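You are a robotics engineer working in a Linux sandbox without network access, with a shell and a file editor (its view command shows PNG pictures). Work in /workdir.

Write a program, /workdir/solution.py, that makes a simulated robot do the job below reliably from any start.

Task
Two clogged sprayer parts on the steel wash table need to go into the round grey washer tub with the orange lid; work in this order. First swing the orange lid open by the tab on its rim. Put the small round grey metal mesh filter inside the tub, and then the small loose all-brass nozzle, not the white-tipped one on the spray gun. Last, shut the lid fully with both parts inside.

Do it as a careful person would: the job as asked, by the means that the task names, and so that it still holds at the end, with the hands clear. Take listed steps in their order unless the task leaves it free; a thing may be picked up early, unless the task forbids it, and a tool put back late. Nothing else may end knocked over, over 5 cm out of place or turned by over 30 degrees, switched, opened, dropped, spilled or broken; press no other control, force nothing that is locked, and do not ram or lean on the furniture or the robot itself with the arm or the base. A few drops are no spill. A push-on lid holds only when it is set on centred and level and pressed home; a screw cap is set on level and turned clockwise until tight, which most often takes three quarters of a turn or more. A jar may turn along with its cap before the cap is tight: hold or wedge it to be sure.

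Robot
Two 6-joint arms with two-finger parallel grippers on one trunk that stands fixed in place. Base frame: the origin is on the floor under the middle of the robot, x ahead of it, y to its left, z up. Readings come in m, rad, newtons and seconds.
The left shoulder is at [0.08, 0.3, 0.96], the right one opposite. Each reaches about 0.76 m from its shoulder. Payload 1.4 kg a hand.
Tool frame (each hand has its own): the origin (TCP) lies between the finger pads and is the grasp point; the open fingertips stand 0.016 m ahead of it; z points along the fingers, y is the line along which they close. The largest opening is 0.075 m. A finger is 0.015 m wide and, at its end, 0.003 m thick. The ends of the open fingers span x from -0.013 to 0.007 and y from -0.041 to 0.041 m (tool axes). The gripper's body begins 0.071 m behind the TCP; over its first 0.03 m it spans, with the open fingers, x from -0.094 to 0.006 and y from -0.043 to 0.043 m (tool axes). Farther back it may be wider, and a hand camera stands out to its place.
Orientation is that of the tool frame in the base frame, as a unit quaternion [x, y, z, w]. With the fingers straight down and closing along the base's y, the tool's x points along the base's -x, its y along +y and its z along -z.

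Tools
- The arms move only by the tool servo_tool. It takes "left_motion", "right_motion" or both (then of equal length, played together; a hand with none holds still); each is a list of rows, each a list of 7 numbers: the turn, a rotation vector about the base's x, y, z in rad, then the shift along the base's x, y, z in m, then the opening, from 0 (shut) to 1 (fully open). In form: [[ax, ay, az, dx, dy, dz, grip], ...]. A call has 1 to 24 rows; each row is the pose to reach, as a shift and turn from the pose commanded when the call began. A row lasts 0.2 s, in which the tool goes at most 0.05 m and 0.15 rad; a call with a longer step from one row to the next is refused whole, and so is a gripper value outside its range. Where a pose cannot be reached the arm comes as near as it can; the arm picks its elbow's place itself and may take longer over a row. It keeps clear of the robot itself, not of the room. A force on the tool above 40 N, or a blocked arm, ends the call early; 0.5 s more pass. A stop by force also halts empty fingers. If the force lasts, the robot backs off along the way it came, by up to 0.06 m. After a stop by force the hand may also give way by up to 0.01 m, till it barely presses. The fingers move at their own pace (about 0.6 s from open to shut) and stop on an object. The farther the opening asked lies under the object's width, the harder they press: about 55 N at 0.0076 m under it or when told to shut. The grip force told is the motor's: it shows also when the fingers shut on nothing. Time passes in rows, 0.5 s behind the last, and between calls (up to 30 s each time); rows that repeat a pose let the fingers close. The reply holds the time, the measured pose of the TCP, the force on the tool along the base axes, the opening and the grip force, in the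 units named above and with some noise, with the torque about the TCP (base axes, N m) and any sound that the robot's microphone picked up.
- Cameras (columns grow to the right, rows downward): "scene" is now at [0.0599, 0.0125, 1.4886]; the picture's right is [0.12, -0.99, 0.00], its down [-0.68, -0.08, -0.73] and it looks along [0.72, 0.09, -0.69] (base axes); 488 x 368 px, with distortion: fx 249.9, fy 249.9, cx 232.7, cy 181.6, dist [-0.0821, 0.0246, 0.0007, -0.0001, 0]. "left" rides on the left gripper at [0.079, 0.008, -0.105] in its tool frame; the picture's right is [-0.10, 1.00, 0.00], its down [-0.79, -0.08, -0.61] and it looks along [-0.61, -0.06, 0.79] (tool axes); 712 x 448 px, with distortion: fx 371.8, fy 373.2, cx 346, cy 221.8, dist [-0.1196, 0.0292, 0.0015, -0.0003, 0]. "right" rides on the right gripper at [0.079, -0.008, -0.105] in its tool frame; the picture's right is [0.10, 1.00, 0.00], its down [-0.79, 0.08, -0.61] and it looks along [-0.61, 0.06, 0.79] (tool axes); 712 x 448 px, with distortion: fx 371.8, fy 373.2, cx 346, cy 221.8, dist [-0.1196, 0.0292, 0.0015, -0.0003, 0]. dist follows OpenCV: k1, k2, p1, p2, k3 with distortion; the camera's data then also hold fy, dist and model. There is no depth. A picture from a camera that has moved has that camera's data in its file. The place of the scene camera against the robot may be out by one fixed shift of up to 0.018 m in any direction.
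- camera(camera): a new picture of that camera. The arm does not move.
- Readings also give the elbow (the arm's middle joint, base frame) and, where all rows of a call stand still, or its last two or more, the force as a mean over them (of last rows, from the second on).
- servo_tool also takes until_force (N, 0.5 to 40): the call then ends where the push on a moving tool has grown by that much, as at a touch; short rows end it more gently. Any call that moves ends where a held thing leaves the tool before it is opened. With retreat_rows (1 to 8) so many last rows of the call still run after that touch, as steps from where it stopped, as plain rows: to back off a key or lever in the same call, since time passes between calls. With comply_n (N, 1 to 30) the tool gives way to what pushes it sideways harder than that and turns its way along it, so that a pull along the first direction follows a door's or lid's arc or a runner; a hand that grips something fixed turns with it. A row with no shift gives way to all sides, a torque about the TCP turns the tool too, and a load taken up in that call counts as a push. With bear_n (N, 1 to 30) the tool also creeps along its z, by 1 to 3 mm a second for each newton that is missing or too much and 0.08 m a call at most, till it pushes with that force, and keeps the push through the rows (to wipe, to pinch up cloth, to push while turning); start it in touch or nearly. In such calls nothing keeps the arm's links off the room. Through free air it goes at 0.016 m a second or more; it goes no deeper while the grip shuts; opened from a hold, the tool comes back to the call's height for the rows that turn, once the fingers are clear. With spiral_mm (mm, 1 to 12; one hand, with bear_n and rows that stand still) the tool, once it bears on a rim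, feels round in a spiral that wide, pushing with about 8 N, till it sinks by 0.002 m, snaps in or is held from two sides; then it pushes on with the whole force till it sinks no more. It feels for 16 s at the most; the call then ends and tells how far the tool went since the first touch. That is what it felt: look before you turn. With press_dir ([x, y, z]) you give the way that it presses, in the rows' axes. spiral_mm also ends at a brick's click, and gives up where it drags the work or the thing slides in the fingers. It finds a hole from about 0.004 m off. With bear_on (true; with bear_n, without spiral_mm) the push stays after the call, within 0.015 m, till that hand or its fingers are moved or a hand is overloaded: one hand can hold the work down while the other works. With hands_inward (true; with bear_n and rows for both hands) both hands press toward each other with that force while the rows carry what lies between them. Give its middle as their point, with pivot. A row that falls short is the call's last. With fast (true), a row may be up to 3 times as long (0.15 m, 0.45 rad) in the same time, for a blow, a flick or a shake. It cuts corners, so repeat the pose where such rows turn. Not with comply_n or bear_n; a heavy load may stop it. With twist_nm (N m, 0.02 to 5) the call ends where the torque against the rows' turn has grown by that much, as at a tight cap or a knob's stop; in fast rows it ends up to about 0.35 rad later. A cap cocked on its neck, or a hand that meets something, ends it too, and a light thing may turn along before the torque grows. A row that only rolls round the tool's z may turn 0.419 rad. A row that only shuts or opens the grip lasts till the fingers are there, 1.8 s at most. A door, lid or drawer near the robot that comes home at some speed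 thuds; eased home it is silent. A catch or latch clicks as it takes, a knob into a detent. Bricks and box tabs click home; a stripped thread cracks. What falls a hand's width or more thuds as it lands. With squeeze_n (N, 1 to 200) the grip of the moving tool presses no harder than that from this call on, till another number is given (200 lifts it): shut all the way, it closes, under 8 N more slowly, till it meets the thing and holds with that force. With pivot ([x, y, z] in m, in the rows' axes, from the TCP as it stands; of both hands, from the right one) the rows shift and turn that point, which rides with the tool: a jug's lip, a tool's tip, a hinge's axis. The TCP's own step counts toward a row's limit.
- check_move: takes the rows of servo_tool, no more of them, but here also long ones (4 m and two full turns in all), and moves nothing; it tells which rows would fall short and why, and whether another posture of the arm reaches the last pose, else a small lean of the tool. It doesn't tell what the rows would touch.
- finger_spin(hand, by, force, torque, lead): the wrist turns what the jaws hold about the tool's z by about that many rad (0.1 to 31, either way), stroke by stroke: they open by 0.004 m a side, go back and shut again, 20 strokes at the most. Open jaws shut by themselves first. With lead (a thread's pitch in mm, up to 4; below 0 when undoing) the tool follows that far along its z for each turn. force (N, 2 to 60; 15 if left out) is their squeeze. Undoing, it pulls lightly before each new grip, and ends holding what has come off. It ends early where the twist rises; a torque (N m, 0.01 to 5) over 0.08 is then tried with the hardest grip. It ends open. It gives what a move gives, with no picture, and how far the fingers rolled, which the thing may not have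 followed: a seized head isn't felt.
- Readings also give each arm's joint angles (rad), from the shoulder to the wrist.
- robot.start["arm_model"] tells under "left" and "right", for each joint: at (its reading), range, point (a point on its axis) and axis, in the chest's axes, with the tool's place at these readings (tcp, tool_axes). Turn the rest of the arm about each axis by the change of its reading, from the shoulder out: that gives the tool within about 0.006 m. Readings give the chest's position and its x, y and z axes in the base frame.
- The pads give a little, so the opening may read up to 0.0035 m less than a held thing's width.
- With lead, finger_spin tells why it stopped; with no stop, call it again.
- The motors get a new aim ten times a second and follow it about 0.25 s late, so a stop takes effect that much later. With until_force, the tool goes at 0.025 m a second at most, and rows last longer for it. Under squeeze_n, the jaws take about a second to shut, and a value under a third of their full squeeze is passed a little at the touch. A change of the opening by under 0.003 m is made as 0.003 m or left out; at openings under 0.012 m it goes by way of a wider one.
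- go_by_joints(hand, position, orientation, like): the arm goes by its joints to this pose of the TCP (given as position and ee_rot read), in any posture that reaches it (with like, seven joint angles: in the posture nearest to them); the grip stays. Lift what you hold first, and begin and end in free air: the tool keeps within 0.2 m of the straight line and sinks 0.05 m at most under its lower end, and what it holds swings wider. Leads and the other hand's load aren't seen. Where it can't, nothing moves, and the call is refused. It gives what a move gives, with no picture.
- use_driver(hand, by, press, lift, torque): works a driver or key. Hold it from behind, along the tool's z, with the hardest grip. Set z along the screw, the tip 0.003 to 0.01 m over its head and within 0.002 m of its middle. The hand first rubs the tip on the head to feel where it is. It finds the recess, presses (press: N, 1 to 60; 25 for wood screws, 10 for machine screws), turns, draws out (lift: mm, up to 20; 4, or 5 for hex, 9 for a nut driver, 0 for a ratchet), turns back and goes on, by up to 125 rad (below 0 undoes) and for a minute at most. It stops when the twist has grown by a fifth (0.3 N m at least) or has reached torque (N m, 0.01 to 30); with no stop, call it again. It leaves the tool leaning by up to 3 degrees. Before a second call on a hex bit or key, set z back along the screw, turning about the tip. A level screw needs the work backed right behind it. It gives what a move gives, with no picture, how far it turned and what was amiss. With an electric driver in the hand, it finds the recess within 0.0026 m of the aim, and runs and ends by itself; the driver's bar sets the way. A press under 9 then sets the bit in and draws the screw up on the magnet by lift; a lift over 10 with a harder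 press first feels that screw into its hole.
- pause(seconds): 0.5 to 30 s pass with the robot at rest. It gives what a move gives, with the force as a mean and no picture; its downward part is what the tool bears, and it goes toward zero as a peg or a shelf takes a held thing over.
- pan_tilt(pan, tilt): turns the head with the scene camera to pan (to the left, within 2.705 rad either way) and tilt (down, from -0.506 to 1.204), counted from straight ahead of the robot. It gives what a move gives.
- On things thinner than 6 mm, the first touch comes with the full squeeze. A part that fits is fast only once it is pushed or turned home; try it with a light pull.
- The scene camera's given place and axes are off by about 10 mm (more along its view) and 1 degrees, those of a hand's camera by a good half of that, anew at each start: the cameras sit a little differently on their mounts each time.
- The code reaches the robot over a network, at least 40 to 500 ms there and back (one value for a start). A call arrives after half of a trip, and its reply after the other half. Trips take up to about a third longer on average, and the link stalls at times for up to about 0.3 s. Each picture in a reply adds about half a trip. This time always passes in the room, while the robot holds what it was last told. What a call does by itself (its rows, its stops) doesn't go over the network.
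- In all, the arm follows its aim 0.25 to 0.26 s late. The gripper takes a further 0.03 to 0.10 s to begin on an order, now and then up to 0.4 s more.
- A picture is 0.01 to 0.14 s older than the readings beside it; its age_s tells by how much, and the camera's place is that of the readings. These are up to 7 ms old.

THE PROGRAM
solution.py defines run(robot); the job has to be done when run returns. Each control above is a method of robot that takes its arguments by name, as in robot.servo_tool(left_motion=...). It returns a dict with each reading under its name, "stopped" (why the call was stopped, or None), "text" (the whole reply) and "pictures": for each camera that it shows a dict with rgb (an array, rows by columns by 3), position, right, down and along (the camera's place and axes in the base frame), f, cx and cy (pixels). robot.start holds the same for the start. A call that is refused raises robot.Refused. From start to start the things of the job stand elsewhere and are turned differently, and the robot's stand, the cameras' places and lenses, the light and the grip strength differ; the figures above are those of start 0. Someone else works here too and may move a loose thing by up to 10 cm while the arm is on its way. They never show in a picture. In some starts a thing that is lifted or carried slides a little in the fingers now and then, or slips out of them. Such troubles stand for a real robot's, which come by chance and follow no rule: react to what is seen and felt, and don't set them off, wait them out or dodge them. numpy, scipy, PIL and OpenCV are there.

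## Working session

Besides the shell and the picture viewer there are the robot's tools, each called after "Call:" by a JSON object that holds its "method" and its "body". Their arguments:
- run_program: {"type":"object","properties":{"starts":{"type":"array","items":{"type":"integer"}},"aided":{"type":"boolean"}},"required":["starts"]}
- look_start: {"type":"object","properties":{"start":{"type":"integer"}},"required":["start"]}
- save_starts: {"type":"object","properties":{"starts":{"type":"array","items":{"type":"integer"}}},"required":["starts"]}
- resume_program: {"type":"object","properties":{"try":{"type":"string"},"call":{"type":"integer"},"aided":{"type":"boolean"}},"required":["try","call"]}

Start 0 reads:
clock: 0.0
left_position: [0.3962, 0.2992, 0.8848]
left_ee_rot: [0.005, 1.0, 0.004, -0.002]
left_wrist_force: [-0.3, -0.1, 0.0]
left_torque: [0.05, 0.0, -0.03]
left_width: 0.0751
left_grip_force: 0.1
left_joint angles: [0.007, 0.468, 0.0, 1.627, 1.051, 1.58, -0.003]
left_elbow: [0.1989, 0.2989, 1.1962]
right_position: [0.3983, -0.3014, 0.8846]
right_ee_rot: [-0.003, 1.0, -0.004, 0.002]
right_wrist_force: [0.5, 0.0, 0.0]
right_torque: [0.01, -0.01, 0.01]
right_width: 0.0751
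right_grip_force: 0.0
right_joint angles: [0.0, 0.468, 0.0, 1.627, 1.042, 1.578, -0.005]
right_elbow: [0.1989, -0.3, 1.196]
chest position: [0.0, -0.0001, 0.9601]
chest axes: [[1.0, 0.0, 0.0], [0.0, 1.0, 0.0], [0.0, 0.0, 1.0]]
head pan, tilt: [0.117, 0.757]
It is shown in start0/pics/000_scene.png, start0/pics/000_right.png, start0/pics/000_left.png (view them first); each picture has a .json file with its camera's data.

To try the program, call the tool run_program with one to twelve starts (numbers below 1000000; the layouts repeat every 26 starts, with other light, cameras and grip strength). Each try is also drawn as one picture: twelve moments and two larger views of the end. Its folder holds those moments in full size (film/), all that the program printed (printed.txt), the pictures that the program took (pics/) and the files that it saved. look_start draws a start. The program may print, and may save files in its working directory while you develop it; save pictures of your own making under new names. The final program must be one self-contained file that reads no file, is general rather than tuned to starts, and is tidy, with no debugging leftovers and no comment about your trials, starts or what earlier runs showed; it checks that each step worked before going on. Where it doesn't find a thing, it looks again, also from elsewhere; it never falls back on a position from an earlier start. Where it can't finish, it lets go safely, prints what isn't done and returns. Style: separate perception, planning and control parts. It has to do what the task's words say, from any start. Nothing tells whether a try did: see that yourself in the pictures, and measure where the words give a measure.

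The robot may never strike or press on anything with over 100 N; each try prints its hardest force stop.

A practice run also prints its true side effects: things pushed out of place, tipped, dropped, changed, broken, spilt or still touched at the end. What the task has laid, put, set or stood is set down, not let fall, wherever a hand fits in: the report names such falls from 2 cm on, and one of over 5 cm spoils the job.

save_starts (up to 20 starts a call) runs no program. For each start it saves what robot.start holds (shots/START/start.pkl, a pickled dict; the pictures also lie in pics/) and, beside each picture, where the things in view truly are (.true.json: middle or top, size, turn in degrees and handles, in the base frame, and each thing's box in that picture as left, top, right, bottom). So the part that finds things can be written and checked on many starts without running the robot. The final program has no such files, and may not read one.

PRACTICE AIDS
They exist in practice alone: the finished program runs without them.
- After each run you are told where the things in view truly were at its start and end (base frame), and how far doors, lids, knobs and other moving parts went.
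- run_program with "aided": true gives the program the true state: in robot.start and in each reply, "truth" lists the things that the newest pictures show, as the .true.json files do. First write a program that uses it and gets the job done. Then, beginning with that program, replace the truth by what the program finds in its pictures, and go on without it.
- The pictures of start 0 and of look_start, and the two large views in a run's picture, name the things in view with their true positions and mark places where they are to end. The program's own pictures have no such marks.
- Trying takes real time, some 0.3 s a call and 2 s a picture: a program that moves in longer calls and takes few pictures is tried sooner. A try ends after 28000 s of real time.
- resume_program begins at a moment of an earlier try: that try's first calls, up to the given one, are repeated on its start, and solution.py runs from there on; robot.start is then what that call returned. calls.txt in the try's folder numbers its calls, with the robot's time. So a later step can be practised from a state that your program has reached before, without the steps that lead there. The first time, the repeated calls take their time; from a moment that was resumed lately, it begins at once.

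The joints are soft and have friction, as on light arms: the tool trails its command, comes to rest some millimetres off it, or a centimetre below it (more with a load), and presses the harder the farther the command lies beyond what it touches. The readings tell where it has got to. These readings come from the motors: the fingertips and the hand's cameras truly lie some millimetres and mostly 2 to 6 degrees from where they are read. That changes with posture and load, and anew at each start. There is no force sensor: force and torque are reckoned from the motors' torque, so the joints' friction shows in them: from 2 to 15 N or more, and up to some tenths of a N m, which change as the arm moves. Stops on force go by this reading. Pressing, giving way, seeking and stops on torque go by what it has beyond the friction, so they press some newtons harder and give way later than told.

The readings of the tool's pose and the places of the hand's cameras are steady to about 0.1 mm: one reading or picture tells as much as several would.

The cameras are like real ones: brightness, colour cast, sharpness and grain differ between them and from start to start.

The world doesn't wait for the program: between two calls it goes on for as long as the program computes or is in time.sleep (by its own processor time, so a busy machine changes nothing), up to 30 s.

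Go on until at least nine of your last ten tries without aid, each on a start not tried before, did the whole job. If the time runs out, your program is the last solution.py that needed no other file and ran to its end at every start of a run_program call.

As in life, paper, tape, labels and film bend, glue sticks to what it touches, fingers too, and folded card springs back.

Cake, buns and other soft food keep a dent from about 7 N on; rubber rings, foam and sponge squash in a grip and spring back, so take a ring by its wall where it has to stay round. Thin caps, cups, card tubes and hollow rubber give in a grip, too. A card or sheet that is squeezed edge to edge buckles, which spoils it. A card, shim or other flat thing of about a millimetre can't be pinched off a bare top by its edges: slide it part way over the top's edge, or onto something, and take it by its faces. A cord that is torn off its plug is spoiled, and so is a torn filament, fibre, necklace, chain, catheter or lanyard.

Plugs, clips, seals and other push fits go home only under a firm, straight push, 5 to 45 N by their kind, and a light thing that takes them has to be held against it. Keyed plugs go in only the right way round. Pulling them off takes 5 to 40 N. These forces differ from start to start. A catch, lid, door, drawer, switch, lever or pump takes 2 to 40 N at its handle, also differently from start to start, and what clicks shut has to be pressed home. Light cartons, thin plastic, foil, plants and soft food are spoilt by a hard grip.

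```bash
cd /workdir; ls -laR . | head -50; cat start0/pics/*.json; nproc; python3 -c "import cv2,scipy,numpy,sys;print(cv2.__version__,scipy.__version__,numpy.__version__,sys.version)"
```

```text
.:
total 16
drwxr-xr-x  4 agent agent 4096 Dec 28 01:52 .
drwxr-xr-x 22 root  root  4096 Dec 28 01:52 ..
drwxr-xr-x  2 agent agent 4096 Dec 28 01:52 pics
drwxr-xr-x  3 agent agent 4096 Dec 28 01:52 start0

./pics:
total 8
drwxr-xr-x 2 agent agent 4096 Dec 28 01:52 .
drwxr-xr-x 4 agent agent 4096 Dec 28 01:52 ..

./start0:
total 12
drwxr-xr-x 3 agent agent 4096 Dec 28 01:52 .
drwxr-xr-x 4 agent agent 4096 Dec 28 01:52 ..
drwxr-xr-x 2 agent agent 4096 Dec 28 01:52 pics

./start0/pics:
total 1260
drwxr-xr-x 2 agent agent   4096 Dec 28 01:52 .
drwxr-xr-x 3 agent agent   4096 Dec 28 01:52 ..
-rw-r--r-- 1 agent agent    277 Jan  1  1970 000_left.json
-rw-r--r-- 1 agent agent 517718 Jan  1  1970 000_left.png
-rw-r--r-- 1 agent agent    277 Jan  1  1970 000_right.json
-rw-r--r-- 1 agent agent 475395 Jan  1  1970 000_right.png
-rw-r--r-- 1 agent agent    276 Jan  1  1970 000_scene.json
-rw-r--r-- 1 agent agent 269270 Jan  1  1970 000_scene.png
{"position": [0.3178, 0.3073, 0.9901], "right": [0.1085, 0.9941, 0.0073], "down": [0.7888, -0.0906, 0.6079], "along": [0.6049, -0.0602, -0.794], "f": 371.8, "cx": 346.0, "cy": 221.8, "fy": 373.2, "dist": [-0.1196, 0.0292, 0.0015, -0.0003, 0], "model": "radial", "age_s": 0.096}{"position": [0.3191, -0.3083, 0.9883], "right": [-0.1022, 0.9947, -0.0072], "down": [0.7844, 0.085, 0.6144], "along": [0.6119, 0.0572, -0.7889], "f": 371.8, "cx": 346.0, "cy": 221.8, "fy": 373.2, "dist": [-0.1196, 0.0292, 0.0015, -0.0003, 0], "model": "radial", "age_s": 0.12}{"position": [0.0599, 0.0125, 1.4886], "right": [0.1171, -0.9931, 0.0], "down": [-0.6822, -0.0805, -0.7267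], "along": [0.7217, 0.0851, -0.687], "f": 249.9, "cx": 232.7, "cy": 181.6, "fy": 249.9, "dist": [-0.0821, 0.0246, 0.0007, -0.0001, 0], "model": "radial", "age_s": 0.095}2
4.12.0 1.16.1 2.3.5 3.13.15 (main, Aug  5 2026, 12:25:43) [GCC 15.3.0]
```

View /workdir/start0/pics/000_scene.png

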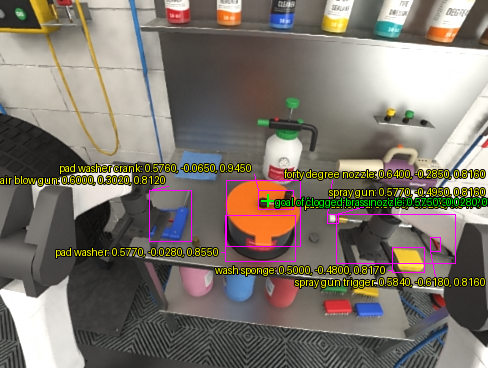

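View /workdir/start0/pics/000_right.png

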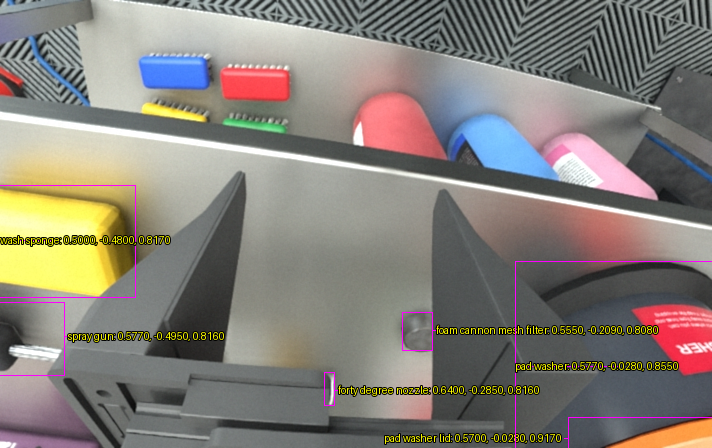

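View /workdir/start0/pics/000_left.png

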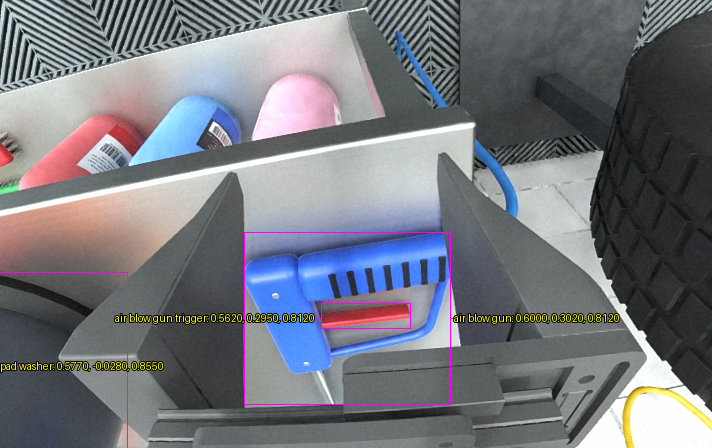

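Call:
{"method": "save_starts", "body": {"starts": [0,1,2,3,4,5,6,7,8,9,10,11,12,13,14,15,16,17,18,19]}}

```text
shots/0: start.pkl, pics/000_scene.true.json, pics/000_right.true.json, pics/000_left.true.json
shots/1: start.pkl, pics/000_scene.true.json, pics/000_right.true.json, pics/000_left.true.json
shots/2: start.pkl, pics/000_scene.true.json, pics/000_right.true.json, pics/000_left.true.json
shots/3: start.pkl, pics/000_scene.true.json, pics/000_right.true.json, pics/000_left.true.json
shots/4: start.pkl, pics/000_scene.true.json, pics/000_right.true.json, pics/000_left.true.json
shots/5: start.pkl, pics/000_scene.true.json, pics/000_right.true.json, pics/000_left.true.json
shots/6: start.pkl, pics/000_scene.true.json, pics/000_right.true.json, pics/000_left.true.json
shots/7: start.pkl, pics/000_scene.true.json, pics/000_right.true.json, pics/000_left.true.json
shots/8: start.pkl, pics/000_scene.true.json, pics/000_right.true.json, pics/000_left.true.json
shots/9: start.pkl, pics/000_scene.true.json, pics/000_right.true.json, pics/000_left.true.json
shots/10: start.pkl, pics/000_scene.true.json, pics/000_right.true.json, pics/000_left.true.json
shots/11: start.pkl, pics/000_scene.true.json, pics/000_right.true.json, pics/000_left.true.json
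shots/12: start.pkl, pics/000_scene.true.json, pics/000_right.true.json, pics/000_left.true.json
shots/13: start.pkl, pics/000_scene.true.json, pics/000_right.true.json, pics/000_left.true.json
shots/14: start.pkl, pics/000_scene.true.json, pics/000_right.true.json, pics/000_left.true.json
shots/15: start.pkl, pics/000_scene.true.json, pics/000_right.true.json, pics/000_left.true.json
shots/16: start.pkl, pics/000_scene.true.json, pics/000_right.true.json, pics/000_left.true.json
shots/17: start.pkl, pics/000_scene.true.json, pics/000_right.true.json, pics/000_left.true.json
shots/18: start.pkl, pics/000_scene.true.json, pics/000_right.true.json, pics/000_left.true.json
shots/19: start.pkl, pics/000_scene.true.json, pics/000_right.true.json, pics/000_left.true.json
```

Call:
{"method": "look_start", "body": {"start": 1}}

```text
clock: 0.0
left_position: [0.3968, 0.2997, 0.8851]
left_ee_rot: [0.005, 1.0, 0.005, -0.001]
left_wrist_force: [-1.1, -0.3, 0.4]
left_torque: [0.02, -0.02, 0.0]
left_width: 0.075
left_grip_force: 0.1
left_joint angles: [0.007, 0.466, 0.0, 1.628, 1.049, 1.58, -0.003]
left_elbow: [0.1989, 0.2989, 1.196]
right_position: [0.3941, -0.3031, 0.8845]
right_ee_rot: [0.0, 1.0, -0.003, -0.006]
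right_wrist_force: [-0.4, 0.4, -0.7]
right_torque: [0.04, 0.03, 0.01]
right_width: 0.075
right_grip_force: 0.1
right_joint angles: [-0.005, 0.468, 0.0, 1.628, 1.056, 1.576, -0.005]
right_elbow: [0.1991, -0.3011, 1.1958]
chest position: [-0.0, -0.0001, 0.9601]
chest axes: [[1.0, 0.0, 0.0], [0.0, 1.0, 0.0], [0.0, 0.0, 1.0]]
head pan, tilt: [-0.202, 1.079]
pictures: runs/002_start1/pics/000_scene.png, runs/002_start1/pics/000_right.png, runs/002_start1/pics/000_left.png
```

```bash
cd /workdir; cat shots/0/pics/000_scene.true.json; echo; python3 -c "
import pickle
d=pickle.load(open('shots/0/start.pkl','rb'))
for k,v in d.items():
    if k=='pictures':
        for c,p in v.items(): print(c,{a:(b if a!='rgb' else b.shape) for a,b in p.items()})
    else: print(k,repr(v))
"
```

```text
{"time_s": 0.0, "things": [{"name": "pad washer lid", "centre": [0.57, -0.028, 0.917], "handles": [[0.449, -0.033, 0.917]], "moves": "turns", "axis": [-0.04, 1.0, 0.0], "pivot": [0.691, -0.024, 0.914], "now": -0.0, "shut_open": [0.0, 95.0], "box": [226, 180, 300, 246]}, {"name": "foam cannon mesh filter", "centre": [0.555, -0.209, 0.808], "size": [0.032, 0.031, 0.016], "yaw": 47.0, "tilt": 0, "foot_top_z": [0.8, 0.816]}, {"name": "pad washer", "centre": [0.577, -0.028, 0.855], "size": [0.234, 0.239, 0.11], "yaw": -88.0, "tilt": 0, "foot_top_z": [0.8, 0.91], "box": [225, 215, 295, 261]}, {"name": "air blow gun", "centre": [0.6, 0.302, 0.812], "size": [0.024, 0.165, 0.22], "yaw": 61.0, "tilt": 90, "foot_top_z": [0.8, 0.824], "handles": [[0.51, 0.31, 0.812]], "box": [149, 190, 191, 241]}, {"name": "air blow gun trigger", "centre": [0.562, 0.295, 0.812], "handles": [[0.563, 0.309, 0.812]], "moves": "turns", "axis": [0.0, 0.0, 1.0], "pivot": [0.56, 0.261, 0.812], "now": -0.0, "shut_open": [0.0, 18.0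]}, {"name": "wash sponge", "centre": [0.5, -0.48, 0.817], "corners": [[0.472, -0.433, 0.821], [0.472, -0.527, 0.821], [0.528, -0.527, 0.821], [0.528, -0.433, 0.821]], "top_z": 0.835, "box": [392, 247, 424, 272]}, {"name": "forty degree nozzle", "centre": [0.64, -0.285, 0.816], "size": [0.028, 0.027, 0.03], "yaw": 90.0, "tilt": 90, "foot_top_z": [0.802, 0.83], "box": [327, 214, 338, 223]}, {"name": "pad washer crank", "centre": [0.576, -0.065, 0.945], "handles": [[0.577, -0.096, 0.965]], "moves": "turns", "axis": [0.0, 0.0, 1.0], "pivot": [0.575, -0.028, 0.923], "now": -0.0, "shut_open": [0.0, 360.0], "box": [258, 190, 293, 209]}, {"name": "spray gun trigger", "centre": [0.584, -0.618, 0.816], "handles": [[0.571, -0.617, 0.816]], "moves": "turns", "axis": [0.0, 0.0, 1.0], "pivot": [0.619, -0.62, 0.816], "now": -0.0, "shut_open": [0.0, 18.0], "box": [430, 237, 440, 251]}, {"name": "spray gun", "centre": [0.577, -0.495, 0.816], "size": [0.032, 0.165, 0.39], "yaw": 86.0, "tilt": 90, "foot_top_z": [0.8, 0.832], "handles": [[0.57, -0.67, 0.816]], "box": [336, 214, 455, 263]}]}
stopped None
text 'clock: 0.0\nleft_position: [0.3962, 0.2992, 0.8848]\nleft_ee_rot: [0.005, 1.0, 0.004, -0.002]\nleft_wrist_force: [-0.3, -0.1, 0.0]\nleft_torque: [0.05, 0.0, -0.03]\nleft_width: 0.0751\nleft_grip_force: 0.1\nleft_joint angles: [0.007, 0.468, 0.0, 1.627, 1.051, 1.58, -0.003]\nleft_elbow: [0.1989, 0.2989, 1.1962]\nright_position: [0.3983, -0.3014, 0.8846]\nright_ee_rot: [-0.003, 1.0, -0.004, 0.002]\nright_wrist_force: [0.5, 0.0, 0.0]\nright_torque: [0.01, -0.01, 0.01]\nright_width: 0.0751\nright_grip_force: 0.0\nright_joint angles: [0.0, 0.468, 0.0, 1.627, 1.042, 1.578, -0.005]\nright_elbow: [0.1989, -0.3, 1.196]\nchest position: [0.0, -0.0001, 0.9601]\nchest axes: [[1.0, 0.0, 0.0], [0.0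, 1.0, 0.0], [0.0, 0.0, 1.0]]\nhead pan, tilt: [0.117, 0.757]'
clock 0.0
left_position [0.3962, 0.2992, 0.8848]
left_ee_rot [0.005, 1.0, 0.004, -0.002]
left_wrist_force [-0.3, -0.1, 0.0]
left_torque [0.05, 0.0, -0.03]
left_width 0.0751
left_grip_force 0.1
left_joint angles [0.007, 0.468, 0.0, 1.627, 1.051, 1.58, -0.003]
left_elbow [0.1989, 0.2989, 1.1962]
right_position [0.3983, -0.3014, 0.8846]
right_ee_rot [-0.003, 1.0, -0.004, 0.002]
right_wrist_force [0.5, 0.0, 0.0]
right_torque [0.01, -0.01, 0.01]
right_width 0.0751
right_grip_force 0.0
right_joint angles [0.0, 0.468, 0.0, 1.627, 1.042, 1.578, -0.005]
right_elbow [0.1989, -0.3, 1.196]
chest position [0.0, -0.0001, 0.9601]
chest axes [[1.0, 0.0, 0.0], [0.0, 1.0, 0.0], [0.0, 0.0, 1.0]]
head pan, tilt [0.117, 0.757]
scene {'position': array([0.0599, 0.0125, 1.4886]), 'right': array([ 0.1171, -0.9931,  0.    ]), 'down': array([-0.6822, -0.0805, -0.7267]), 'along': array([ 0.7217,  0.0851, -0.687 ]), 'f': 249.9, 'cx': 232.7, 'cy': 181.6, 'fy': 249.9, 'dist': array([-0.0821,  0.0246,  0.0007, -0.0001,  0.    ]), 'model': 'radial', 'age_s': 0.095, 'rgb': (368, 488, 3)}
right {'position': array([ 0.3191, -0.3083,  0.9883]), 'right': array([-0.1022,  0.9947, -0.0072]), 'down': array([0.7844, 0.085 , 0.6144]), 'along': array([ 0.6119,  0.0572, -0.7889]), 'f': 371.8, 'cx': 346.0, 'cy': 221.8, 'fy': 373.2, 'dist': array([-0.1196,  0.0292,  0.0015, -0.0003,  0.    ]), 'model': 'radial', 'age_s': 0.12, 'rgb': (448, 712, 3)}
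left {'position': array([0.3178, 0.3073, 0.9901]), 'right': array([0.1085, 0.9941, 0.0073]), 'down': array([ 0.7888, -0.0906,  0.6079]), 'along': array([ 0.6049, -0.0602, -0.794 ]), 'f': 371.8, 'cx': 346.0, 'cy': 221.8, 'fy': 373.2, 'dist': array([-0.1196,  0.0292,  0.0015, -0.0003,  0.    ]), 'model': 'radial', 'age_s': 0.096, 'rgb': (448, 712, 3)}
arm_model {'left': {'at': [0.00663, 0.4674, 0.0, 1.627, 1.05104, 1.57917, -0.00419], 'range': [[-2.58309, 3.01942], [-1.53589, 2.05949], [0.0, 0.0], [0.03491, 3.05433], [-1.53589, 1.53589], [0.03491, 3.10669], [-2.05949, 2.05949]], 'point': [[0.06, 0.3, -0.0409], [0.08, 0.2998, 0.0], [0.08, 0.2998, 0.0], [0.199, 0.299, 0.2357], [0.4411, 0.2974, 0.1651], [0.4803, 0.2972, 0.091], [0.4407, 0.2978, 0.0558]], 'axis': [[0.0, 0.0, -1.0], [0.0067, 1.0, 0.0], [0.0, 0.0, 0.0], [0.0067, 1.0, 0.0], [0.0067, 1.0, 0.0], [1.0, -0.0067, -0.0039], [0.0039, -0.0084, 1.0]], 'slides': [False, False, False, False, False, False, False], 'tcp': [0.3962, 0.2993, -0.075], 'tool_axes': [[-0.9999, 0.0108, 0.004], [0.0108, 0.9999, 0.0084], [-0.0039, 0.0084, -1.0]]}, 'right': {'at': [-0.00017, 0.4674, 0.0, 1.62717, 1.04266, 1.57743, -0.00541], 'range': [[-2.58309, 3.01942], [-1.53589, 2.05949], [0.0, 0.0], [0.03491, 3.05433], [-1.53589, 1.53589], [0.03491, 3.10669], [-2.05949, 2.05949]], 'point': [[0.06, -0.3, -0.0409], [0.08, -0.3, 0.0], [0.08, -0.3, 0.0], [0.199, -0.3, 0.2357], [0.4411, -0.3, 0.1651], [0.4809, -0.3001, 0.0913], [0.4416, -0.3003, 0.0558]], 'axis': [[0.0, 0.0, 1.0], [0.0002, 1.0, 0.0], [0.0, 0.0, 0.0], [0.0002, 1.0, 0.0], [0.0002, 1.0, 0.0], [-1.0, 0.0002, -0.0043], [0.0043, -0.0066, -1.0]], 'slides': [False, False, False, False, False, False, False], 'tcp': [0.3982, -0.3014, -0.0754], 'tool_axes': [[-1.0, -0.0052, -0.0043], [-0.0051, 1.0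, -0.0066], [0.0043, -0.0066, -1.0]]}}
```

View /workdir/runs/002_start1/pics/000_scene.png

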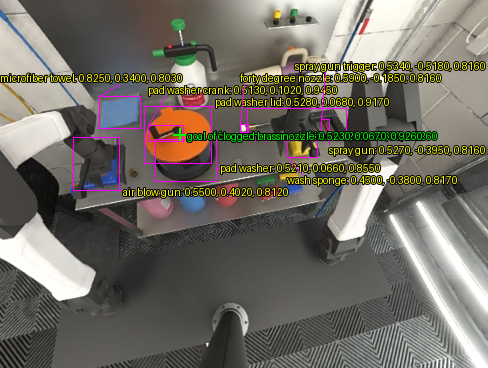

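Call:
{"method": "save_starts", "body": {"starts": [20,21,22,23,24,25]}}

```text
shots/20: start.pkl, pics/000_scene.true.json, pics/000_right.true.json, pics/000_left.true.json
shots/21: start.pkl, pics/000_scene.true.json, pics/000_right.true.json, pics/000_left.true.json
shots/22: start.pkl, pics/000_scene.true.json, pics/000_right.true.json, pics/000_left.true.json
shots/23: start.pkl, pics/000_scene.true.json, pics/000_right.true.json, pics/000_left.true.json
shots/24: start.pkl, pics/000_scene.true.json, pics/000_right.true.json, pics/000_left.true.json
shots/25: start.pkl, pics/000_scene.true.json, pics/000_right.true.json, pics/000_left.true.json
```

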